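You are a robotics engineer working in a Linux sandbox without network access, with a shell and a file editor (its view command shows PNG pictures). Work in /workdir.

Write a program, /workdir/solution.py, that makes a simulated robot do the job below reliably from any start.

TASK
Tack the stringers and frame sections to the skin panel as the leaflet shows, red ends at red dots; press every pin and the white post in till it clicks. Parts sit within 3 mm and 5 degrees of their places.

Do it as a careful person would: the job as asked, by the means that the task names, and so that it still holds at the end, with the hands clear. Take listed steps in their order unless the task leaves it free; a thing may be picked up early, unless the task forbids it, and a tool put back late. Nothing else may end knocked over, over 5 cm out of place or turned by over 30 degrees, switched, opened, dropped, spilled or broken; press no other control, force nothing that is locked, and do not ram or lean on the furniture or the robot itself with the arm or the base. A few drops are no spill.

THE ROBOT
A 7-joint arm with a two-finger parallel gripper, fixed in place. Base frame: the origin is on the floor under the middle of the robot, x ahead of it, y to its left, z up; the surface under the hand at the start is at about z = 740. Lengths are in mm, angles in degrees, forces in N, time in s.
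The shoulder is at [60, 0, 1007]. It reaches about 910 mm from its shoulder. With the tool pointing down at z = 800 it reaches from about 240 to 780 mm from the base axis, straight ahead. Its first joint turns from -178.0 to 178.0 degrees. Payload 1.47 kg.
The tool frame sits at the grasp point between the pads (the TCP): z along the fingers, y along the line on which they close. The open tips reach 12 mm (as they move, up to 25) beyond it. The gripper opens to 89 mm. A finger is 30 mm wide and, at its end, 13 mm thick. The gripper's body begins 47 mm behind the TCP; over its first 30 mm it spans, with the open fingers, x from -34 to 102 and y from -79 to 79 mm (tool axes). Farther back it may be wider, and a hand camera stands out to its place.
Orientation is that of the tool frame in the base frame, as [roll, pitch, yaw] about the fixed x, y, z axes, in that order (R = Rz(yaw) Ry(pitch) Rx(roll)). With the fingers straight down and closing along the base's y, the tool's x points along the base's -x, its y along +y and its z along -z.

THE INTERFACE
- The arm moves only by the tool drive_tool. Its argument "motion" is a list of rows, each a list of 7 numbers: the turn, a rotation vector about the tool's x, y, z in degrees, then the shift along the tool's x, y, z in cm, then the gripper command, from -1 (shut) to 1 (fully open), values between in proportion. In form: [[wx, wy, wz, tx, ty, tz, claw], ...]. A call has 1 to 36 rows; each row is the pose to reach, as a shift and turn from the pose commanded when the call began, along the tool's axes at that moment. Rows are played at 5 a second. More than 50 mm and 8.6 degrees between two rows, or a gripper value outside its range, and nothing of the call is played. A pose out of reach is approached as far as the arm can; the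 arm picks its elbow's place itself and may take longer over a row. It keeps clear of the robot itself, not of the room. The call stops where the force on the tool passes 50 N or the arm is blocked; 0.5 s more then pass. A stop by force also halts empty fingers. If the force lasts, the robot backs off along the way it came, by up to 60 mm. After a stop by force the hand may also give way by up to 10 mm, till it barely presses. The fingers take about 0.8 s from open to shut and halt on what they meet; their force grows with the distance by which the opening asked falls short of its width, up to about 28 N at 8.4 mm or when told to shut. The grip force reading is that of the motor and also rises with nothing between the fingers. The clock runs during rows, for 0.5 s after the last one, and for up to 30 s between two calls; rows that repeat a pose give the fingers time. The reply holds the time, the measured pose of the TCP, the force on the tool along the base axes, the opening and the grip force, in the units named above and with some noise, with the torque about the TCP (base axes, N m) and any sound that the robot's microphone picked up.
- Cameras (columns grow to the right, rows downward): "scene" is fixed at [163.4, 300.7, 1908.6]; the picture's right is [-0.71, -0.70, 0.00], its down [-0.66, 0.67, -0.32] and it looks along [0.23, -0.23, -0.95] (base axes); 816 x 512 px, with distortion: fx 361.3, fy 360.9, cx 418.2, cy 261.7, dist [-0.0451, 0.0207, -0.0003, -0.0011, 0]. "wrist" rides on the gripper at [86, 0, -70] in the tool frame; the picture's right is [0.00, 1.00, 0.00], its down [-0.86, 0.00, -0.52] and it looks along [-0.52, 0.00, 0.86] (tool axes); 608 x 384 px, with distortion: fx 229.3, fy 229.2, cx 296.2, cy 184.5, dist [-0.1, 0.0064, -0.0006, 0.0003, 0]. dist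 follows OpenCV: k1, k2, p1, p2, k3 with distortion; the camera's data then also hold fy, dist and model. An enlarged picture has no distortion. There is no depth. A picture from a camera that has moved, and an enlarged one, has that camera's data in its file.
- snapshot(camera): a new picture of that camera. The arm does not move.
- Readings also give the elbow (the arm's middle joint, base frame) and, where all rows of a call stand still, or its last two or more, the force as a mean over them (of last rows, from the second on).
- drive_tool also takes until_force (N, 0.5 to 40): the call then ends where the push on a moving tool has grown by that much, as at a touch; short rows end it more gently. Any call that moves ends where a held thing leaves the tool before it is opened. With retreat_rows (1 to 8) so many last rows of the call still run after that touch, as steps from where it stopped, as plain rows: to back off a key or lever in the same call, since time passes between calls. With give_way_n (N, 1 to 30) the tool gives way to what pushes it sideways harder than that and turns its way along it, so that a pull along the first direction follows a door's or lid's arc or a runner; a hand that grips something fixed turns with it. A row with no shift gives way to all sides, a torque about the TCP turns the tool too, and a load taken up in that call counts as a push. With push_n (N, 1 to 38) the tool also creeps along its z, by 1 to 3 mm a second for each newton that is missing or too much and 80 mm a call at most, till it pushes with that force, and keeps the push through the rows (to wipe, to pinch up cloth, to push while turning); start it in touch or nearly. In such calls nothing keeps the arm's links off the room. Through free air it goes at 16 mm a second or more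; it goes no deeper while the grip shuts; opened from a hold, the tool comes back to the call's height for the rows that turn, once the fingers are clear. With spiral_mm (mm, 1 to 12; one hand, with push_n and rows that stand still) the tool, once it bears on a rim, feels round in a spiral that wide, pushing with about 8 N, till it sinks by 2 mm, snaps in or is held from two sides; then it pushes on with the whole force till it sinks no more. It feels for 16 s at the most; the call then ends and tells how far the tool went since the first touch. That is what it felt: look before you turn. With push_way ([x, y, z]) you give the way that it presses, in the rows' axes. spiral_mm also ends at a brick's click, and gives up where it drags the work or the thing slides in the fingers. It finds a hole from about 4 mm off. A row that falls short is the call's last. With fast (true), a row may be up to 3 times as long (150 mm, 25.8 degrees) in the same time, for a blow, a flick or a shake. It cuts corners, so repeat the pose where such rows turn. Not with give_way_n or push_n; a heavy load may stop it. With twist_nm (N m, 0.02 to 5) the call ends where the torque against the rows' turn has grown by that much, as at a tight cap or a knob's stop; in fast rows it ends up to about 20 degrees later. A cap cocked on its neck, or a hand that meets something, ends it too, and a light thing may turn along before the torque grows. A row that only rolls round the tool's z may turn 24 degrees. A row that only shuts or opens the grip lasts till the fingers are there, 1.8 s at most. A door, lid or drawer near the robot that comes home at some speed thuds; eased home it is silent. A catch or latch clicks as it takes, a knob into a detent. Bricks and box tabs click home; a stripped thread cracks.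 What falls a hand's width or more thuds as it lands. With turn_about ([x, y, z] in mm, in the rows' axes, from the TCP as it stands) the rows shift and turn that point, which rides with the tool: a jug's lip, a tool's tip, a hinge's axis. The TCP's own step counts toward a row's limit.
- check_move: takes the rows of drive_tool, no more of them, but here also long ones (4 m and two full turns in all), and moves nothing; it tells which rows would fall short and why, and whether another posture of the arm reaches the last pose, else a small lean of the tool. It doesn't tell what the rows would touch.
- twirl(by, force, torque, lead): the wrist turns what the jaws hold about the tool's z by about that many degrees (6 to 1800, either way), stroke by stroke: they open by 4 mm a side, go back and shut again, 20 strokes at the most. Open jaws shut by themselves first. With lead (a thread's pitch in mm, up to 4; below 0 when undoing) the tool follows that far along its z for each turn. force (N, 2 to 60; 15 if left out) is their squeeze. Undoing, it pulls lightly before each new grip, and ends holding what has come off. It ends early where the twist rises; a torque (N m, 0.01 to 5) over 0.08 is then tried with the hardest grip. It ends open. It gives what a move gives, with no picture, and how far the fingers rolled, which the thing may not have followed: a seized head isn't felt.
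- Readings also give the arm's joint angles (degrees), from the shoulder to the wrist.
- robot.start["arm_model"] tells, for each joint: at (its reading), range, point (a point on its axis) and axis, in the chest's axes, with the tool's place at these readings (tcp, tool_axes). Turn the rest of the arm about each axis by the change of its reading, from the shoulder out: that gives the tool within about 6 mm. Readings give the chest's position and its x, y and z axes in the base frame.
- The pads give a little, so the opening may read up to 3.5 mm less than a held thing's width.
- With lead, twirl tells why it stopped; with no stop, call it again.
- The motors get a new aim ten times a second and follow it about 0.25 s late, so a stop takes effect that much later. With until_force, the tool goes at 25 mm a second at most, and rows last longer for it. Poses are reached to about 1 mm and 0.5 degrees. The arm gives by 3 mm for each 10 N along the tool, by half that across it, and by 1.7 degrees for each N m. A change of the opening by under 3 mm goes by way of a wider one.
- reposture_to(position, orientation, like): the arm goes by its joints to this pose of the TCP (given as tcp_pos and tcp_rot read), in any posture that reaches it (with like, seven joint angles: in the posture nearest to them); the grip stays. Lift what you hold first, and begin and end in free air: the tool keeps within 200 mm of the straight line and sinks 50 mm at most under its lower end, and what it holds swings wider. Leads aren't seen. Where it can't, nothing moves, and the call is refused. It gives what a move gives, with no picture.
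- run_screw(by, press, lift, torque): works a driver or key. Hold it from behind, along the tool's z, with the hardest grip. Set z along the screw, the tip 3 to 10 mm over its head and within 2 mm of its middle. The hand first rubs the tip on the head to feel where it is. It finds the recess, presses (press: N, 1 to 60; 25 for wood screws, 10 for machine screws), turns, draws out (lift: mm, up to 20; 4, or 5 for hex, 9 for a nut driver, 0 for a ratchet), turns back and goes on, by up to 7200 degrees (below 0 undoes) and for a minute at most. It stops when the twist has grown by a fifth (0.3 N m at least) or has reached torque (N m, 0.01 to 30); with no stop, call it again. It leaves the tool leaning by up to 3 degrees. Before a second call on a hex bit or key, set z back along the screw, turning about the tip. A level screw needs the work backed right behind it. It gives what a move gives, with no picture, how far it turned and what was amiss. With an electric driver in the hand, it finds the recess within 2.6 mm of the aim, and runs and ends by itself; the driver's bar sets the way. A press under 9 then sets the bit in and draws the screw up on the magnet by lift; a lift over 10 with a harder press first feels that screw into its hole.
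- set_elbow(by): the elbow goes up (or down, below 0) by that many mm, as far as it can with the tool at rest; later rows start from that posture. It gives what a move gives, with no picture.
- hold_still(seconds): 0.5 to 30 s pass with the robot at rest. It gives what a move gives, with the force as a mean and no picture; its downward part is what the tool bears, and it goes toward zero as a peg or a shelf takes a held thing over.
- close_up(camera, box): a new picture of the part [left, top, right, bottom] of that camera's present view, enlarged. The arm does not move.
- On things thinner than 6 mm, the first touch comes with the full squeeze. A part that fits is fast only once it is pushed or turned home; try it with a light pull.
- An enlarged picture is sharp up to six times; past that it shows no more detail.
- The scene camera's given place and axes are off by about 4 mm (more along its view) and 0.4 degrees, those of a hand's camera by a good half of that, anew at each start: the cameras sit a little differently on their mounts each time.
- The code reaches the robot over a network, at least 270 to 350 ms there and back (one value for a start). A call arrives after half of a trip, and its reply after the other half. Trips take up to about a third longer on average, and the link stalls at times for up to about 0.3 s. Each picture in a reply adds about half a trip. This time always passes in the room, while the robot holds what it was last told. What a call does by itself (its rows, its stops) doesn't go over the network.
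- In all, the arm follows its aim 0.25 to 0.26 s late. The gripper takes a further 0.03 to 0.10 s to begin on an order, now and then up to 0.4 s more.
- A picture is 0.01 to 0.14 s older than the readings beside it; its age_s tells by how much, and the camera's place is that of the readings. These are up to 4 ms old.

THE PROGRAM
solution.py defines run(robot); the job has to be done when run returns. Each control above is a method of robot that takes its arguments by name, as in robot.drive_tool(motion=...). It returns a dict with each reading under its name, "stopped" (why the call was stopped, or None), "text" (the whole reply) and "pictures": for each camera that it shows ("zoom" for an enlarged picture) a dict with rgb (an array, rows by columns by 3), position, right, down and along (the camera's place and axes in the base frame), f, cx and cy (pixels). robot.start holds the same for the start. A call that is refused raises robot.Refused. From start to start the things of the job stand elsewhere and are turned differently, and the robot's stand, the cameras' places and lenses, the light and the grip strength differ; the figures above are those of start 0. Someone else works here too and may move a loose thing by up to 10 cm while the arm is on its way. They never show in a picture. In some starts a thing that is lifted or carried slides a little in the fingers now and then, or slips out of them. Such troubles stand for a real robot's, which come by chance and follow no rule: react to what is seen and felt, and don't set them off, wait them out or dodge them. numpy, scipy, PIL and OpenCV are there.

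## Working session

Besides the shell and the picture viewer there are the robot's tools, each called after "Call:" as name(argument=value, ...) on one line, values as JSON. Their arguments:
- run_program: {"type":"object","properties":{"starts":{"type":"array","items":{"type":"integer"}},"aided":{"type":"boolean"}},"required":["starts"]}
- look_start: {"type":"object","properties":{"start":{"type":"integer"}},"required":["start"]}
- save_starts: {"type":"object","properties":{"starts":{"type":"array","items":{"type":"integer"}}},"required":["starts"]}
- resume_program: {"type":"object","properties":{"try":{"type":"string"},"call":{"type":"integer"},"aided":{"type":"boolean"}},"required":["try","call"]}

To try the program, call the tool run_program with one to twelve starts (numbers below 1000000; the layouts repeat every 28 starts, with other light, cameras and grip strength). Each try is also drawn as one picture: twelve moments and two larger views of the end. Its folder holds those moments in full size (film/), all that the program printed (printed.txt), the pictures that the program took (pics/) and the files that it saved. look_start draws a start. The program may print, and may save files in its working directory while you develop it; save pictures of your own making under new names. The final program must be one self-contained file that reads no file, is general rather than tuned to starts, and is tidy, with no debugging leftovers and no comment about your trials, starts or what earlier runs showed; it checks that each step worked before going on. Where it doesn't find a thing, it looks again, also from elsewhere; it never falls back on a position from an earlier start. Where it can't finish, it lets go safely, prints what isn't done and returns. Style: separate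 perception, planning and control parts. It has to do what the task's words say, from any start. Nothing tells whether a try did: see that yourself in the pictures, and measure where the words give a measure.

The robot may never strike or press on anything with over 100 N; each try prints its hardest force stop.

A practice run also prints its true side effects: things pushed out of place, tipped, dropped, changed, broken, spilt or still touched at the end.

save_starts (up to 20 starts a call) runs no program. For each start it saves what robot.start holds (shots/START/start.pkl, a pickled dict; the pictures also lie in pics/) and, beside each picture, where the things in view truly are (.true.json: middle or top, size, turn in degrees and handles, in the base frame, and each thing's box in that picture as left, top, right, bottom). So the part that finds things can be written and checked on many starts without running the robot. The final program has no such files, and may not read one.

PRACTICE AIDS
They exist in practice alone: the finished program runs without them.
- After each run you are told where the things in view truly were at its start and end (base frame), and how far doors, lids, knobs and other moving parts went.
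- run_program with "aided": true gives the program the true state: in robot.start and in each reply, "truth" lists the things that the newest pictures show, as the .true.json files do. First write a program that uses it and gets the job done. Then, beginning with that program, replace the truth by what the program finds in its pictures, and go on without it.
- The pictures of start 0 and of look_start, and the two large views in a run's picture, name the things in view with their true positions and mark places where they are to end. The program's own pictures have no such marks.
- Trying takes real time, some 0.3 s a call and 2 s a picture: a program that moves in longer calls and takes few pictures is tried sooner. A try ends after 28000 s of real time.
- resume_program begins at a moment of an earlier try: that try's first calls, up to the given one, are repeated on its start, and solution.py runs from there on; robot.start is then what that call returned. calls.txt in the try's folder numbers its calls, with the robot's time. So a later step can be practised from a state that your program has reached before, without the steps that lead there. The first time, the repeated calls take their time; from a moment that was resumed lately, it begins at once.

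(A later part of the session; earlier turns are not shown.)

```bash
cd /workdir; cat src/00_head.py src/10_drawing.py src/20_view.py
```

```text
"""Tack two stringers and two frame sections to the skin panel, then set the white post.

Parts of this file: geometry, the drawing of the workpiece and its bench, perception,
planning, control, and the job itself. Lengths are in mm, angles in radians unless a
name or a docstring says degrees, forces in N.
"""
import functools
import itertools
from dataclasses import dataclass

import cv2
import numpy as np
from scipy.optimize import least_squares
from scipy.spatial.transform import Rotation


class Trouble(Exception):
    """A step did not work; the caller may look again and retry."""


# ======================================================================================
# Geometry
# ======================================================================================

UP = np.array([0.0, 0.0, 1.0])
DEG = np.pi / 180


def unit(v):
    v = np.asarray(v, float)
    return v / (np.linalg.norm(v, axis=-1, keepdims=True) + 1e-12)


def heading(angle):
    """Level unit vectors at these bearings."""
    return np.stack([np.cos(angle), np.sin(angle), np.zeros_like(angle, float)], -1)


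def bearing(v):
    return np.arctan2(v[1], v[0])


def wrap(angle):
    return (angle + np.pi) % (2 * np.pi) - np.pi


def angle_between(a, b):
    return np.arccos(np.clip(np.dot(unit(a), unit(b)), -1, 1))


def rot_x(angle):
    return turn(np.asarray(angle, float)[..., None] * [1, 0, 0])


def rot_y(angle):
    a = np.asarray(angle, float)
    c, s, o, i = np.cos(a), np.sin(a), np.zeros_like(a), np.ones_like(a)
    return np.stack([c, o, s, o, i, o, -s, o, c], -1).reshape(a.shape + (3, 3))


def rot_z(angle):
    a = np.asarray(angle, float)
    c, s, o, i = np.cos(a), np.sin(a), np.zeros_like(a), np.ones_like(a)
    return np.stack([c, -s, o, s, c, o, o, o, i], -1).reshape(a.shape + (3, 3))


def turn(rotvec):
    return Rotation.from_rotvec(rotvec).as_matrix()


def turn_between(a, b):
    """The least turn that takes direction a to direction b."""
    axis = np.cross(a, b)
    return turn(unit(axis) * np.arctan2(np.linalg.norm(axis), np.dot(a, b)))


def attitude(facing, tilt=0.0):
    """Tool axes with the fingers down and the camera toward a bearing, then raised by tilt."""
    return rot_z(facing) @ rot_y(-tilt) @ np.diag([1.0, -1.0, -1.0])


class Pose:
    """A place p and axes R (columns). Calling it maps local points to the parent frame."""

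    def __init__(self, p=(0, 0, 0), R=None):
        self.p = np.array(p, float)
        self.R = np.eye(3) if R is None else np.array(R, float)

    def __call__(self, points):
        return np.asarray(points, float) @ self.R.T + self.p

    def __matmul__(self, other):
        return Pose(self(other.p), self.R @ other.R)

    def local(self, points):
        return (np.asarray(points, float) - self.p) @ self.R

    def inverse(self):
        return Pose(-self.p @ self.R, self.R.T)

    def shifted(self, by):
        return Pose(self.p + by, self.R)

    def raised(self, by):
        return self.shifted(UP * by)

    def nudged(self, step):
        """Shifted by step[:3] and turned by step[3:], both along its own axes."""
        return self @ Pose(step[:3], turn(step[3:6]))

    def offset(self, other):
        """Shift and rotation vector from this pose to another, along its own axes."""
        return self.local(other.p), Rotation.from_matrix(self.R.T @ other.R).as_rotvec()

    def aligned(self, other):
        """Moved to another pose's place and x axis, without rolling about that axis."""
        return Pose(other.p, turn_between(self.axis, other.axis) @ self.R)

    @property
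    def axis(self):
        return self.R[:, 0]

    @property
    def roll(self):
        return np.arctan2(self.R[2, 1], self.R[2, 2])


def pose_along(p, axis):
    """A pose with its x along axis and its y level."""
    x = unit(axis)
    y = unit(np.cross(UP, x)) if abs(x[2]) < 0.9999 else np.array([0.0, 1.0, 0.0])
    y = unit(y - x * (x @ y))
    return Pose(p, np.column_stack([x, y, np.cross(x, y)]))


@dataclass
class Solid:
    """A box, or a cylinder along its x, by its middle and half sizes."""
    pose: Pose
    half: np.ndarray
    round: bool = False

    def at(self, pose):
        return Solid(pose @ self.pose, self.half, self.round)

    def corners(self):
        """Points whose convex hull is the solid."""
        if self.round:
            a = np.arange(12) * np.pi / 6
            shape = [(x, y, z) for x in (-1, 1) for y, z in zip(np.cos(a), np.sin(a))]
        else:
            shape = list(itertools.product((-1, 1), repeat=3))
        return self.pose(np.array(shape) * self.half)

    def surface(self, step=12.0):
        """Points on the faces of the box round it."""
        return self.pose(shell(*[(-half, half) for half in self.half], step))


def box(x, y, z):
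    """A box from its spans."""
    spans = np.array([x, y, z], float)
    return Solid(Pose(spans.mean(1)), np.ptp(spans, axis=1) / 2)


def rod(x, radius):
    return Solid(Pose([np.mean(x), 0, 0]), np.array([np.ptp(x) / 2, radius, radius]), True)


def shell(x, y, z, step):
    """Points on the faces of a box given by its spans."""
    axes = [np.linspace(a, b, int(np.ceil(abs(b - a) / step)) + 1) for a, b in (x, y, z)]
    grid = np.stack(np.meshgrid(*axes, indexing="ij"), -1)
    inner = np.zeros(grid.shape[:3], bool)
    inner[1:-1, 1:-1, 1:-1] = True
    return grid[~inner]


# ======================================================================================
# The drawing: parts, panel and bench
# ======================================================================================
# Panel frame: origin in the middle of the skin, x toward the leaflet, y to the left.

@dataclass(eq=False)
class PinKind:
    """A turned part. Its x runs from the head to the point; outline lists (x, radius)."""
    name: str
    outline: list
    shoulder: float
    solids: list
    holes: list
    seat: float
    droop: float
    rack_holes: list

    @property
    def head(self):
        return self.outline[0][0]

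    @property
    def point(self):
        return self.outline[-1][0]

    @property
    def radius(self):
        return max(r for _, r in self.outline)

    @property
    def shank(self):
        return self.point - self.shoulder

    @property
    def places(self):
        return [Pose([x, y, self.seat + self.shoulder], rot_y(np.pi / 2)) for x, y in self.holes]

    @property
    def rack_places(self):
        return [Pose([x, y, RACK_Z + self.shoulder], rot_y(np.pi / 2)) for x, y in self.rack_holes]

    def lying(self, spot, direction):
        """Its middle and axis at rest on a level surface, where its point droops a little."""
        height = self.radius + (self.head + 8) * self.droop
        return spot + height * UP, unit(unit(direction * [1, 1, 0]) - self.droop * UP)


@dataclass(eq=False)
class BarKind:
    """A Z-section. Its x runs along its holes, away from the red end; y is toward the web.

    Besides upright it can rest on its side, or like a roof, at the given rolls about its x.
    At its stations the fingers find the whole section.
    """
    name: str
    half_length: float
    height: float
    flange: float
    edge: float
    web: tuple
    lip: float
    feet: list
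    holes: list
    places: list
    stations: tuple
    side_roll: float
    roof_roll: float

    @property
    def solids(self):
        along = (-self.half_length, self.half_length)
        return ([box(foot, (self.edge, self.web[1]), (0, self.flange)) for foot in self.feet]
                + [box(along, self.web, (0, self.height)),
                   box(along, (self.web[0], self.lip), (self.height - 3, self.height))])

    @property
    def section(self):
        """The corners of its cross-section, from the flange's edge round to its top."""
        return np.array([(0, self.edge, 0), (0, self.web[1], 0), (0, self.lip, self.height - 2),
                         (0, self.lip, self.height), (0, self.web[0], self.height),
                         (0, self.edge, self.flange)], float)

    @property
    def slices(self):
        """(stations, corners) of the full section, and of what is left of it over the arches."""
        full = np.concatenate([np.linspace(a + 16, b - 10, int(b - a) // 22) for a, b in self.feet])
        arches = [(a[1] + b[0]) / 2 + s for a, b in zip(self.feet, self.feet[1:]) for s in (-5, 5)]
        rail = np.vstack([self.section[2:5], [(0, y, ARCH_HEIGHT) for y in self.web]])
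        return [(full, self.section)] + [(np.array(arches), rail)] * bool(arches)

    @property
    def spine(self):
        """The y midway between the two faces that the fingers grip."""
        return (self.web[0] + self.lip) / 2

    @property
    def cap(self):
        """The middle of the top of the red end."""
        return np.array([7 - self.half_length, self.spine, self.height])


def tack_pin(name, shank, holes, seat):
    outline = [(-25, 6.5), (-24.5, 7), (-21, 7), (-20, 6), (7, 6), (11, 4.5),
               (11, shank), (20.5, shank), (25, 0.5)]
    solids = [rod((-25, -21), 7), rod((-21, 11), 6), rod((11, 25), shank)]
    rack_holes = [(x, y) for y in (385, -385) for x in range(-105, 106, 42)]
    return PinKind(name, outline, 11, solids, holes, seat, 0.048, rack_holes)


STRINGER = BarKind("stringer", 160, 22, 2, -8.5, (9, 12), 18.7, [(-160, 160)],
                   [(-150, 3.2), (-120, 2.6), (0, 2.6), (120, 2.6), (150, 3.2)],
                   [Pose([x, 0, 0], rot_z(-np.pi / 2)) for x in (50, -50)],
                   (0, 20, -20, 40, -40), -73 * DEG, 133 * DEG)
FRAME = BarKind("frame section", 115, 40, 2.5, -11, (19, 22), 29,
                [(-115, -64), (-26.5, 36.5), (73, 115)],
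                [(-108, 3.3), (-88, 3.4), (0, 3.4), (88, 3.4), (108, 3.3)],
                [Pose([0, y, 0]) for y in (65, -65)], (5, -10, 20), -79 * DEG, 129 * DEG)
ARCH_HEIGHT = 26
GOLD = tack_pin("gold pin", 2.0, [(x, y) for x in (50, -50) for y in (120, 0, -120)],
                STRINGER.flange)
BLACK = tack_pin("black pin", 2.8, [(x, y) for y in (65, -65) for x in (88, 0, -88)],
                 FRAME.flange)
POST = PinKind("white post",
               [(-21, 8.5), (-20.5, 9), (-18, 9), (-15.5, 6.5), (3.5, 6.5), (5.5, 9), (9, 9),
                (9, 2.9), (17, 2.9), (21, 1)],
               9, [rod((-21, -17), 9), rod((-17, 5), 6.5), rod((5, 9), 9), rod((9, 21), 2.9)],
               [(0, 130)], 0.0, 0.0, [(-135, -270)])
PIN_KINDS = (GOLD, BLACK, POST)
ORDER = (STRINGER, GOLD, FRAME, BLACK, POST)

SKIN_HOLES = np.array([(x, y, 0) for kind in PIN_KINDS for x, y in kind.holes], float)
RED_DOTS = np.array([(50, 165, 0), (-50, 165, 0), (-121, 65, 0), (-121, -65, 0)], float)
DOWELS = [place([kind.holes[end][0], 0, 0])
          for kind in (STRINGER, FRAME) for place in kind.places for end in (0, -1)]
SKIN_HALF = (125, 175)
BENCH_Z, RACK_Z = -22.0, -4.0
BENCH_X, BENCH_Y = (-200, 470), (-650, 650)
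NOMINAL_BENCH_HEIGHT = 740.0

PANEL_BASE = box((-131, 131), (-181, 181), (BENCH_Z, 0))
RACKS = [box((-125, 125), (y - 18, y + 18), (BENCH_Z, RACK_Z)) for y in (385, -385)] + [
    box((-151, -119), (-286, -254), (BENCH_Z, RACK_Z))]
LEAFLET_HALF_WIDTH = 210
LEAFLET_SLOPE = Pose(R=rot_y(35 * DEG))
LEAFLET = box((-3, 300), (-214, 214), (-2, 335)).at(LEAFLET_SLOPE)
LEAFLET_ZONE = box((0, 320), (-320, 320), (0, 350)).at(Pose([225, 0, BENCH_Z]) @ LEAFLET_SLOPE)
SURROUNDINGS = [
    box((325, 460), (-585, -445), (BENCH_Z, BENCH_Z + 40)),
    box((335, 460), (410, 560), (BENCH_Z, BENCH_Z + 60)),
    box((480, 900), (-2000, 2000), (BENCH_Z, 1500)),
    box((-200, 480), (720, 1500), (BENCH_Z, 80)),
    box((-200, 480), (-1500, -720), (BENCH_Z, 80))]


ROUGH_SCORE = 0.3


@dataclass(eq=False)
class Thing:
    """A part somewhere on the bench; its score tells how well its pose fits the pictures."""
    kind: object
    pose: Pose
    score: float = 1.0
    placed: bool = False

    @property
    def solids(self):
        return [solid.at(self.pose) for solid in self.kind.solids]

    @property
    def corners(self):
        return np.vstack([solid.corners() for solid in self.solids])

    @property
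    def upright(self):
        """Whether a bar is known to stand flat on its flange."""
        return self.score > ROUGH_SCORE and self.pose.R[2, 2] > 1 - 1e-9


# ======================================================================================
# Perception: pictures
# ======================================================================================

class View:
    """A picture with its camera, and the hand's state if the camera rides on the hand."""

    def __init__(self, picture, correction=None, tool=None, gap=None):
        self.rgb = np.asarray(picture["rgb"])[..., :3].astype(np.float32)
        u, _, v = np.linalg.svd(np.array([picture[k] for k in ("right", "down", "along")]).T)
        self.given = Pose(picture["position"], u @ v)
        self.camera = self.given @ (correction or Pose())
        self.focal = np.array([picture["f"], picture.get("fy", picture["f"])], float)
        self.centre = np.array([picture["cx"], picture["cy"]], float) - 0.25
        self.bulge = list(picture.get("dist", (0, 0)))[:2]
        self.tool, self.gap = tool, gap

    def project(self, points, camera=None):
        local = (camera or self.camera).local(points)
        flat = local[..., :2] / np.maximum(local[..., 2:], 1e-3)
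        if any(self.bulge):
            r2 = np.minimum((flat ** 2).sum(-1, keepdims=True), 3.5)
            flat *= 1 + r2 * (self.bulge[0] + r2 * self.bulge[1])
        return self.centre + self.focal * flat

    def rays(self, pixels):
        """Unit rays in the base frame through pixels of an undistorted picture."""
        flat = (np.asarray(pixels, float) - self.centre) / self.focal
        return unit(np.concatenate([flat, np.ones_like(flat[..., :1])], -1) @ self.camera.R.T)

    def on_level(self, pixels, z):
        rays = self.rays(pixels)
        return self.camera.p + rays * (z - self.camera.p[2]) / np.minimum(rays[..., 2:], -1e-3)

    def scale(self, point):
        """Pixels per mm at a point."""
        return self.focal[0] / self.camera.local(point)[..., 2]

    def read(self, image, pixels, outside=np.nan):
        """Interpolated values of an image, of this picture's size, at these pixels."""
        shape = pixels.shape[:-1]
        flat = np.clip(pixels.reshape(-1, 2), -9e3, 9e3).astype(np.float32)
        count = len(flat)
        rows = np.resize(flat, (count // 1024 + 1, 1024, 2))
        values = cv2.remap(image, rows, None, cv2.INTER_LINEAR, borderValue=(outside,) * 4)
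        return values.reshape((-1,) + image.shape[2:])[:count].reshape(shape + image.shape[2:])

    def sample(self, image, points, outside=np.nan):
        return self.read(image, self.project(points), outside)

    def cover(self, hulls, grow=0):
        """Mask of the pixels covered by the convex hulls of some point sets."""
        mask = np.zeros(self.rgb.shape[:2], np.uint8)
        for points in hulls:
            points = points[self.camera.local(points)[:, 2] > 5]
            if len(points) > 2:
                outline = cv2.convexHull(np.clip(self.project(points), -2e4, 2e4).astype(np.float32))
                cv2.fillConvexPoly(mask, np.round(outline * 8).astype(np.int32), 1, shift=3)
        return cv2.dilate(mask, disc(grow)) > 0

    def hand_mask(self, grow=4):
        """Mask of the pixels in which the hand sees itself."""
        if self.tool is None:
            return np.zeros(self.rgb.shape[:2], bool)
        face, tip = self.gap / 2, finger_reach(self.gap)
        parts = [box((-30, 33), (-56, 56), (-66, -47))]
        for side in (1, -1):
            parts += [box((-16, 16), (side * face, side * (face + 14)), (tip - 45, tip)),
                      box((-15, 15), (side * face, side * (face + 36)), (-60, tip - 42))]
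        return self.cover([part.at(self.tool).corners() for part in parts], grow)


def disc(radius):
    size = 2 * int(round(radius)) + 1
    return cv2.getStructuringElement(cv2.MORPH_ELLIPSE, (size, size))


def level_grid(frame, x, y, step, z=0.0):
    """Points (rows along x, columns along y) on a level of a frame."""
    xs, ys = np.meshgrid(np.arange(x[0], x[1] + step / 2, step),
                         np.arange(y[0], y[1] + step / 2, step), indexing="ij")
    return frame(np.stack([xs, ys, np.full_like(xs, z, float)], -1))


def blobs(mask):
    """Pixel index arrays (rows, columns) of a mask's connected parts, largest first."""
    count, labels, stats, _ = cv2.connectedComponentsWithStats(mask.astype(np.uint8))
    order = 1 + np.argsort(-stats[1:, cv2.CC_STAT_AREA])
    return [np.nonzero(labels == i) for i in order[:min(count, 80)]]


def is_green(rgb):
    r, g, b = np.moveaxis(rgb, -1, 0)
    return (g > 1.05 * r + 1) & (g > 1.14 * b) & (g < 1.85 * b)


def is_red(rgb):
    r, g, b = np.moveaxis(rgb, -1, 0)
    return (r > 1.6 * g + 8) & (r > 1.5 * b) & (g < 1.45 * b + 12)


def find_hole(view, frame, radius, search, lighter=0.0):
    """Middle of a dark round hole near the origin of a frame, in its xy plane, or None.

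    `lighter` is a picture that is added to the lightness to bring out the hole's rim.
    """
    step = radius / 10
    reach = search + 1.8 * radius
    grid = level_grid(frame, (-reach, reach), (-reach, reach), step)
    patch = view.sample(np.log(view.rgb[..., 1] + 12) + lighter, grid)
    hidden = view.sample(view.hand_mask().astype(np.float32), grid, 1.0) > 0
    patch[hidden] = np.nan
    if np.isnan(patch).mean() > 0.6:
        return None
    r = np.hypot(*np.mgrid[-17:18, -17:18])
    model = np.clip(r - 9.5, 0, 1).astype(np.float32)
    lost = cv2.matchTemplate(np.isnan(patch).astype(np.float32), (r < 14).astype(np.float32),
                             cv2.TM_CCORR) > 0.5
    patch = np.nan_to_num(patch, nan=float(np.nanmedian(patch)))
    fit = cv2.matchTemplate(patch, cv2.GaussianBlur(model, (0, 0), 1.2), cv2.TM_CCOEFF_NORMED)
    fit[lost] = 0
    i, j = np.unravel_index(fit.argmax(), fit.shape)
    if fit[i, j] < 0.6 or not (0 < i < fit.shape[0] - 1 and 0 < j < fit.shape[1] - 1):
        return None
    window = patch[i:i + 35, j:j + 35]
    if np.median(window[r > 12]) - np.median(window[r < 7]) < 0.15:
        return None
    di, dj = peak(fit[i - 1:i + 2, j]), peak(fit[i, j - 1:j + 2])
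    return grid[i + 17, j + 17] + frame.R @ [di * step, dj * step, 0]


def peak(three):
    """Offset of a parabola's top from the middle one of three samples."""
    a, b, c = three
    return np.clip((a - c) / (2 * np.minimum(a - 2 * b + c, -1e-9)), -1, 1)
```

```bash
cd /workdir; cat src/25_panel.py src/30_study.py src/32_bars.py src/33_toppled.py
```

```text
# ======================================================================================
# Perception: the panel, and the hand camera's true mounting
# ======================================================================================

def green_patch(views, z):
    """Points of the largest green area that the views show on a level, within reach."""
    grid = level_grid(Pose(), (-500, 1000), (-900, 900), 3, z)
    green = np.zeros(grid.shape[:2], bool)
    for view in views:
        green |= is_green(view.sample(view.rgb, grid, 0.0))
    green &= np.linalg.norm(grid[..., :2], axis=-1) < 950
    parts = blobs(cv2.morphologyEx(green.astype(np.uint8), cv2.MORPH_OPEN, disc(5)))
    return grid[parts[0]] if parts and len(parts[0][0]) > 600 else None


def find_panel(view, z):
    """The panel's pose from a view of all of it: its green oblong, turned by the red dots."""
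    patch = green_patch([view], z)
    if patch is None:
        return None
    middle, size, angle = cv2.minAreaRect(patch[:, :2].astype(np.float32))
    if abs(np.sort(size) - 2 * np.array(SKIN_HALF)).max() > 25:
        return None
    across = angle * DEG + (0 if size[0] < size[1] else np.pi / 2)
    red = (view.rgb[..., 0] + 10) / (view.rgb[..., 1] + 10)

    def dots_seen(pose):
        return sum(view.sample(red, level_grid(pose @ Pose(dot), (-7, 7), (-7, 7), 1), 0.0)
                   .max() > 1.25 for dot in RED_DOTS)
    pose = max((Pose([*middle, z], rot_z(across + half)) for half in (0, np.pi)), key=dots_seen)
    return pose if dots_seen(pose) >= 2 else None


def calibrate(views, panel, search):
    """Fit the panel's pose and the camera's mounting error to the skin's holes in all views.

    Returns the pose, the correction and the typical residual in mm.
    """
    sightings = []
    for view in views:
        found = [(hole, find_hole(view, panel @ Pose(hole), 2.6, search)) for hole in SKIN_HOLES]
        found = [(hole, view.project(seen)) for hole, seen in found if seen is not None]
        if len(found) >= 3:
            sightings.append((view, *map(np.array, zip(*found))))
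    if not sightings:
        raise Trouble("the skin's holes are not seen")

    def unpack(x):
        return panel.nudged(np.r_[x[:3], 0, 0, x[3] / 200]), Pose(x[4:7], turn(x[7:] / 200))

    def errors(x):
        pose, correction = unpack(x)
        return np.concatenate([
            (view.project(pose(holes), view.given @ correction) - pixels).ravel()
            / view.scale(pose.p) for view, holes, pixels in sightings])

    def with_prior(x):
        return np.r_[errors(x), x[4:7] * 0.04, x[7:] * 0.1]
    x = least_squares(with_prior, np.zeros(10)).x
    x = least_squares(with_prior, x, loss="cauchy", f_scale=0.25).x
    return (*unpack(x), float(np.median(abs(errors(x)))))


# ======================================================================================
# Perception: what each pixel is likely to show
# ======================================================================================

STEEL, PAPER = "steel", "paper"


def ramp(value, low, high):
    return np.clip((value - low) / (high - low), 0, 1).astype(np.float32)


def tones(rgb):
    """Lightness, redness and yellowness on a log scale."""
    r, g, b = np.moveaxis(np.log(rgb + 6), -1, 0)
    return np.stack([(r + g + b) / 3, r - g, g - b], -1)


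def first_hits(view, solids, floor):
    """For each pixel, the nearest point of the solids or the floor, and that solid's index."""
    rows, columns = view.rgb.shape[:2]
    rays = view.rays(np.mgrid[0.5:columns:2, 0.5:rows:2].T).astype(np.float32)
    reach = (floor - view.camera.p[2]) / np.minimum(rays[..., 2], -1e-3)
    which = np.full(reach.shape, -1.0, np.float32)
    for index, solid in enumerate(solids):
        near, far = 0.0, reach
        for axis, start, half in zip(solid.pose.R.T, solid.pose.local(view.camera.p), solid.half):
            rate = rays @ axis.astype(np.float32) + 1e-9
            a, b = float(-half - start) / rate, float(half - start) / rate
            near, far = np.maximum(near, np.minimum(a, b)), np.minimum(far, np.maximum(a, b))
        hit = (near > 0) & (near < far)
        reach[hit], which[hit] = near[hit], index
    points = (view.camera.p + rays * reach[..., None]).astype(np.float32)
    return tuple(cv2.resize(image, (columns, rows), interpolation=cv2.INTER_NEAREST)
                 for image in (points, which))


class Study:
    """A view read against what is known of the bench.

    `likeness` holds, for each material, a picture from 0 (not it) to 1 (it), with NaN
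    where the hand or a known thing of that colour is in the way. `relief` is the height
    of the known surface in each pixel.
    """

    def __init__(self, view, bench, ignore=()):
        self.view = view
        known = [t for t in bench.things if t not in ignore
                 and (t.placed or isinstance(t.kind, BarKind) and t.score > ROUGH_SCORE)]
        fixed = [s.at(bench.panel) for s in RACKS + [PANEL_BASE, bench.leaflet]
                 + SURROUNDINGS[:2]]
        plates = [(s, t.kind) for t in known if isinstance(t.kind, BarKind) for s in t.solids]
        points, which = first_hits(view, fixed + [s for s, _ in plates], bench.top)
        x, y, z = np.moveaxis(bench.panel.local(points), -1, 0)
        self.scale = view.scale(points)
        self.pixels_per_mm = min(float(np.median(self.scale)), 6.0)

        hand = view.hand_mask()
        on_bench = ((BENCH_X[0] < x) & (x < BENCH_X[1]) & (BENCH_Y[0] < y) & (y < BENCH_Y[1]))
        wood = (which < 0) & on_bench
        skin = (which == len(RACKS)) & (abs(x) < SKIN_HALF[0]) & (abs(y) < SKIN_HALF[1])
        fixture = (which >= 0) & (which <= len(RACKS))
        rack_top = fixture & (which < len(RACKS)) & (z > RACK_Z - 1)
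        stringers = np.isin(which - len(fixed),
                            [i for i, (_, kind) in enumerate(plates) if kind is STRINGER])
        bars = which >= len(fixed)
        self.foreign = hand | self.grown(~(wood | fixture | bars))
        self.relief = cv2.dilate(np.where(bars | (which <= len(RACKS)), points[..., 2], -1e3)
                                 .astype(np.float32), disc(2 * self.pixels_per_mm))
        self.relief[hand] = 1e4

        self.tone = tones(cv2.GaussianBlur(view.rgb, (0, 0), 0.7))
        bare = wood & ~hand
        unclipped = bare & (view.rgb[..., 0] < 243)
        if unclipped.mean() > 0.08:
            bench.wood[1:] = np.median(self.tone[unclipped][::7, 1:], 0)
        if bare.mean() > 0.15:
            bench.wood[0] = np.median(self.tone[bare][::7, 0])
        plain = ~self.grown(~wood & ~skin)
        self.likeness = self.materials(self.tone - bench.wood, plain, skin, ~self.grown(~fixture))

        look_alike = {GOLD: self.foreign, BLACK: self.grown(~(wood | skin | rack_top)),
                      POST: self.foreign | self.grown(bars), STEEL: ~plain,
                      STRINGER: self.foreign | self.grown(stringers),
                      FRAME: self.grown(~(wood | skin | stringers))}
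        for material, mask in look_alike.items():
            set_pins = view.cover([s.corners() for t in known for s in t.solids
                                   if isinstance(t.kind, PinKind) and material in (t.kind, STEEL)],
                                  2 * self.pixels_per_mm)
            image = self.likeness[material]
            image[hand | ((mask | set_pins) & (image > 0.15))] = np.nan

    def redness(self):
        """A picture that is 1 well within red patches and falls to -1 at 12 mm from them."""
        red = is_red(self.view.rgb).astype(np.uint8)
        depth = (cv2.distanceTransform(red, cv2.DIST_L2, 3)
                 - cv2.distanceTransform(1 - red, cv2.DIST_L2, 3)) / self.scale
        return np.interp(depth, (-12, 0, 6), (-1, 0.4, 1)).astype(np.float32)

    def grown(self, mask):
        return cv2.dilate(mask.astype(np.uint8), disc(2 * self.pixels_per_mm)) > 0

    def materials(self, tone, plain, skin, unlike_wood):
        """Likeness pictures from the tones, which are taken against the wood's."""
        light, red, yellow = np.moveaxis(tone, -1, 0)
        not_green = np.maximum(ramp(red, -0.23, -0.16), ramp(-light, 1.4, 1.7))
        grey = ramp(-yellow, 0.05, 0.17) * ramp(-abs(red + 0.06), -0.16, -0.1)
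        sooty = ramp(-light, 0.55, 1.05) * ramp(-yellow, -0.03, 0.1) * not_green
        brass = np.where(unlike_wood, ramp(yellow, -0.15, 0.05) * ramp(red, -0.09, -0.02),
                         ramp(yellow, 0.12, 0.42) * ramp(red, -0.04, 0.03))
        gleam = (cv2.morphologyEx(brass, cv2.MORPH_CLOSE, disc(3.8 * self.pixels_per_mm))
                 * ramp(light, -0.45, -0.25))
        return {GOLD: np.maximum(brass, gleam),
                BLACK: (ramp(-light - 0.35 * skin, 0.35, 0.8) * not_green
                        * cv2.dilate(sooty, disc(2 * self.pixels_per_mm))),
                POST: grey * ramp(light + 0.45 * plain, -0.25, -0.05),
                STEEL: grey * ramp(light, -0.8, -0.5),
                PAPER: grey * ramp(light, -0.35, -0.15),
                STRINGER: ramp(yellow, 0.03, 0.11) * ramp(-red, 0.02, 0.07) * not_green,
                FRAME: grey * ramp(light, -1.2, -0.85)}

    def shows(self, points):
        """Whether each point is in the picture and not hidden by anything known."""
        return self.view.sample(self.relief, points, 1e4) < points[..., 2] + 3

    def frames(self, thing):
        """Whether all of a thing is within the picture and most of it is clear of the hand."""
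        relief = self.view.sample(self.relief, thing.corners)
        return not np.isnan(relief).any() and (relief < 1e3).mean() > 0.8

    def shows_well(self, thing):
        return self.frames(thing) and self.shows(thing.corners + 2 * UP).mean() > 0.65


def average_likeness(studies, material, points, least):
    """Mean likeness over the last axis of some points, counting those that can be seen."""
    total, count = 0.0, 0
    for study in studies:
        pixels = study.view.project(points)
        values = study.view.read(study.likeness[material], pixels)
        seen = (study.view.read(study.relief, pixels, 1e4) < points[..., 2] + 3) & ~np.isnan(values)
        total, count = total + np.where(seen, values, 0).sum(-1), count + seen.sum(-1)
    return total / np.maximum(count, least)


def find_leaflet(studies, panel):
    """The leaflet's solid in the panel frame, from where its white lower margin is."""
    half = LEAFLET_HALF_WIDTH
    edge = np.linspace(-half + 4, half - 4, 12)
    on = LEAFLET_SLOPE([(0, y, 4) for y in edge] + [(0, s * (half - 4), z) for s in (1, -1)
                                                    for z in (6, 12, 18)])
    off = np.array([(-5, y, 0) for y in edge] + [(x, s * (half + 6), 0) for s in (1, -1)
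                                                 for x in (0, 3, 6)])
    x, y, angle = (a.ravel() for a in np.meshgrid(
        np.arange(222, 280, 4), np.arange(-110, 111, 4), np.arange(-4.5, 4.6, 1.5) * DEG))
    middles = np.c_[x, y, np.full(len(x), BENCH_Z)][:, None]
    white = [average_likeness(studies, PAPER, panel(middles + points @ rot_z(-angle)), 12)
             for points in (on, off)]
    fit = white[0] - white[1]
    if fit.max() < 0.5:
        return LEAFLET_ZONE
    best = fit > fit.max() - 0.02
    return LEAFLET.at(Pose(middles[best, 0].mean(0), rot_z(angle[best].mean())))
# ======================================================================================
# Perception: stringers and frame sections
# ======================================================================================

def bar_holes(studies, kind, pose, search):
    """(nominal, seen) pairs, in the bar's own frame, of its holes that the studies show."""
    pairs = []
    for study, (x, radius) in itertools.product(studies, kind.holes):
        hole = pose @ Pose([x, 0, kind.flange])
        if study.shows(hole.p[None])[0]:
            seen = find_hole(study.view, hole, radius, search, 0.4 * study.likeness[kind])
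            if seen is not None:
                pairs.append(([x, 0], pose.local(seen)[:2]))
    return np.array(pairs).reshape(-1, 2, 2)


def fit_bar(studies, kind, pose):
    """Refine a bar's pose on its holes. Returns it and the number of holes that agree."""
    agreeing = 0
    for search in (7, 3):
        nominal, seen = bar_holes(studies, kind, pose, search).transpose(1, 0, 2)
        if len(nominal) < 2 or np.ptp(nominal[:, 0]) < 80:
            return pose, 0

        def errors(x):
            return (nominal + x[:2] + nominal[:, ::-1] * x[2] / 100 - seen).ravel()
        x = least_squares(errors, np.zeros(3), loss="soft_l1", f_scale=0.3).x
        pose = pose.nudged([x[0], x[1], 0, 0, 0, x[2] / 100])
        agreeing = len(set(nominal[abs(errors(x)).reshape(-1, 2).max(1) < 1.2, 0]))
    return pose, agreeing


def fit_upright_bar(studies, bench, bar):
    """A bar's pose if all studies agree that it stands on its flange about there, else None."""
    flat = Pose([*bar.pose.p[:2], bench.level_under(bar.pose.p)], rot_z(bearing(bar.pose.axis)))
    pose, holes = fit_bar(studies[:1], bar.kind, flat)
    nominal, seen = bar_holes(studies[1:], bar.kind, pose, 3).transpose(1, 0, 2)
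    if holes < 3 or (abs(seen - nominal).max(1) < 1.5).sum() < 3:
        return None
    return fit_bar(studies, bar.kind, pose)[0]


def bar_from_cap(studies, kind, cap):
    """The pose in which a bar runs from its red cap, and how much of its top is seen there."""
    angles, aside = (a.ravel() for a in np.meshgrid(np.arange(0, 360, 0.5) * DEG, [-3, 0, 3]))
    along = np.linspace(20, 2 * kind.half_length - 12, 30)
    lines = ((cap + aside[:, None] * heading(angles + np.pi / 2))[:, None]
             + along[:, None] * heading(angles)[:, None])
    support = average_likeness(studies, kind, lines, 12)
    top = angles[support.argmax()]
    best = (support > support.max() - 0.05) & (abs(wrap(angles - top)) < 12 * DEG)
    rough = top + wrap(angles[best] - top).mean()
    return Pose(cap - rot_z(rough) @ kind.cap, rot_z(rough)), support.max()


def red_caps(study, bench):
    """Middle pixels of the red patches that are about as large as a bar's red end."""
    view = study.view
    dots = view.cover([level_grid(bench.panel @ Pose(dot), (-3, 3), (-3, 3), 6).reshape(-1, 3)
                       for dot in RED_DOTS], 2 * study.pixels_per_mm)
    for rows, columns in blobs(is_red(view.rgb) & ~study.foreign & ~dots):
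        middle = np.array([columns.mean(), rows.mean()])
        if 50 < len(rows) / view.scale(view.on_level(middle, bench.top + 30)) ** 2 < 700:
            yield middle


def upright_bar(studies, bench, view, pixel):
    """The bar that stands on its flange with its red end at a pixel of a view, or None."""
    best, most = None, 2
    for kind, level in itertools.product((STRINGER, FRAME), (bench.top, bench.panel.p[2])):
        cap = view.on_level(pixel, level + kind.height - 2) + 2 * UP
        pose, support = bar_from_cap(studies, kind, cap)
        if support < 0.6 or bench.level_under(pose.p) != level:
            continue
        for swing in (0, 2, -2):
            swung = Pose(cap) @ Pose(R=rot_z(swing * DEG)) @ Pose(-cap) @ pose
            fitted, holes = fit_bar(studies, kind, swung)
            if holes > most:
                best, most = Thing(kind, fitted), holes
            if holes >= 4:
                break
    return best


def fallen_bar(studies, bench, view, pixel):
    """Roughly where a bar lies, any way up, with its red end at a pixel of a view, or None."""
    level = bench.level_under(view.on_level(pixel, bench.top + 30))
    cap = view.on_level(pixel, level + 20)
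    own = [study for study in studies if study.view is view]
    options = [Thing(kind, *bar_from_cap(own, kind, cap)) for kind in (STRINGER, FRAME)
               if bench.lacks(kind)]
    best = max(options, key=lambda bar: bar.score, default=None)
    if best is None or best.score < 0.6:
        return None
    return Thing(best.kind, best.pose.raised(level - best.pose.p[2]), ROUGH_SCORE)


def note_bars(studies, bench):
    """Bring the bench's bars up to date with studies in which the loose ones are ignored."""
    for study, bar in itertools.product(studies, bench.bars(placed=False)):
        cap = bar.pose(bar.kind.cap)[None]
        if study.shows(cap)[0] and study.view.sample(study.redness, cap)[0] < 0:
            bench.forget(bar)

    def explains(bar, view, pixel):
        cap = bar.pose(bar.kind.cap)
        slack = 30 if bar.score == ROUGH_SCORE else 11
        return np.linalg.norm(view.project(cap) - pixel) < slack * view.scale(cap)
    caps = [(study.view, pixel) for study in studies for pixel in red_caps(study, bench)]
    for finder, (view, pixel) in itertools.product((upright_bar, fallen_bar), caps):
        if not any(explains(bar, view, pixel) for bar in bench.bars()):
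            bar = finder(studies, bench, view, pixel)
            if bar is not None and bench.may_lie(bar):
                bench.things.append(bar)
def bar_rim(kind, eyes):
    """Points along a bar's silhouette and their outward normals, for eyes in its own frame."""
    rims, normals, each = [], [], np.arange(len(eyes))
    for (stations, corners), side in itertools.product(kind.slices, (1, -1)):
        sight = unit(corners - eyes[:, None] * [0, 1, 1])
        outward = side * np.cross([1, 0, 0], sight)
        outermost = (sight * outward[:, :1]).sum(-1).argmax(1)
        rims.append(corners[outermost][:, None] + stations[:, None] * [1, 0, 0])
        normals.append(np.repeat(outward[each, outermost][:, None], len(stations), 1))
    return np.hstack(rims), np.hstack(normals)


def bar_scores(studies, kind, places, axes, band):
    """For each pose, the contrast across its silhouette and how well its cap lies on red."""
    total, count, on_red = 0.0, 0.0, 0.0
    for study in studies:
        view = study.view
        rim, out = bar_rim(kind, ((view.camera.p - places)[:, None] @ axes)[:, 0])
        both = places[:, None] + np.stack([rim - band * out, rim + band * out]) @ axes.swapaxes(1, 2)
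        pixels = view.project(both)
        values, tone = view.read(study.likeness[kind], pixels), view.read(study.tone, pixels, 0.0)
        values[view.read(study.relief, pixels, 1e4) > both[..., 2] + 8] = np.nan
        known = ~np.isnan(values)
        inside, outside = np.nan_to_num(values)
        edge = ramp(np.linalg.norm((tone[0] - tone[1]) * [1, 3, 3], axis=-1), 0.1, 0.5)
        contrast = np.where(known[1], inside - outside, 0.5 * inside)
        total = total + ((0.7 * contrast + 0.3 * edge) * known[0]).sum(1)
        count = count + known[0].sum(1)
        on_red = on_red + view.sample(study.redness, places + axes @ (kind.cap - 5 * UP), 0.0)
    return (total / np.maximum(count, 0.6 * rim.shape[1] * len(studies))
            + 0.15 * on_red / len(studies))


def climb_bar(studies, kind, pose, sizes):
    """Improve a bar's pose by ever smaller random steps. Returns it and its score."""
    rng, middle = np.random.default_rng(0), np.array([0, kind.web[0], kind.height / 2])
    for size in sizes:
        steps = rng.normal(size=(300, 6)) * size / [1, 1, 1, kind.height / 2, 130, 130]
        axes = pose.R @ turn(steps[:, 3:])
        places = pose(middle + steps[:, :3]) - axes @ middle
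        elite = np.argsort(-bar_scores(studies, kind, places, axes, 1 + 0.7 * size))[:12]
        pose = Pose(places[elite].mean(0), Rotation.from_matrix(axes[elite]).mean().as_matrix())
    return pose, bar_scores(studies, kind, pose.p[None], pose.R[None], 1.5)[0]


def cap_point(studies, near):
    """The point near a guess that the studies agree best to be red."""
    grid = near + np.mgrid[-45:46:2.5, -45:46:2.5, -50:51:2.5].reshape(3, -1).T
    redness = sum(study.view.sample(study.redness, grid, 0.0) for study in studies)
    return grid[(redness - np.linalg.norm(grid - near, axis=1) / 200).argmax()]


def fit_fallen_bar(studies, bar):
    """(pose, score) of a bar that may lie any way up, or lean, from several studies."""
    kind = bar.kind
    yaw, pitch, roll = (a.ravel() * DEG for a in np.meshgrid(
        np.arange(-12, 13, 1.2), np.arange(-18, 19, 1.5), np.arange(0, 360, 20)))
    axes = rot_z(bearing(bar.pose.axis) + yaw) @ rot_y(pitch) @ rot_x(roll)
    places = cap_point(studies, bar.pose(kind.cap)) - axes @ (kind.cap - 5 * UP)
    scores = bar_scores(studies, kind, places, axes, 4)
    seeds = sorted(((scores * (roll == r)).argmax() for r in set(roll)), key=lambda i: -scores[i])
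    fits = [climb_bar(studies, kind, Pose(places[i], axes[i]), (3, 2, 1.5, 1)) for i in seeds[:6]]
    pose, _ = max(fits, key=lambda fit: fit[1])
    return climb_bar(studies, kind, pose, (1, 0.8, 0.6, 0.5, 0.4, 0.3))
```

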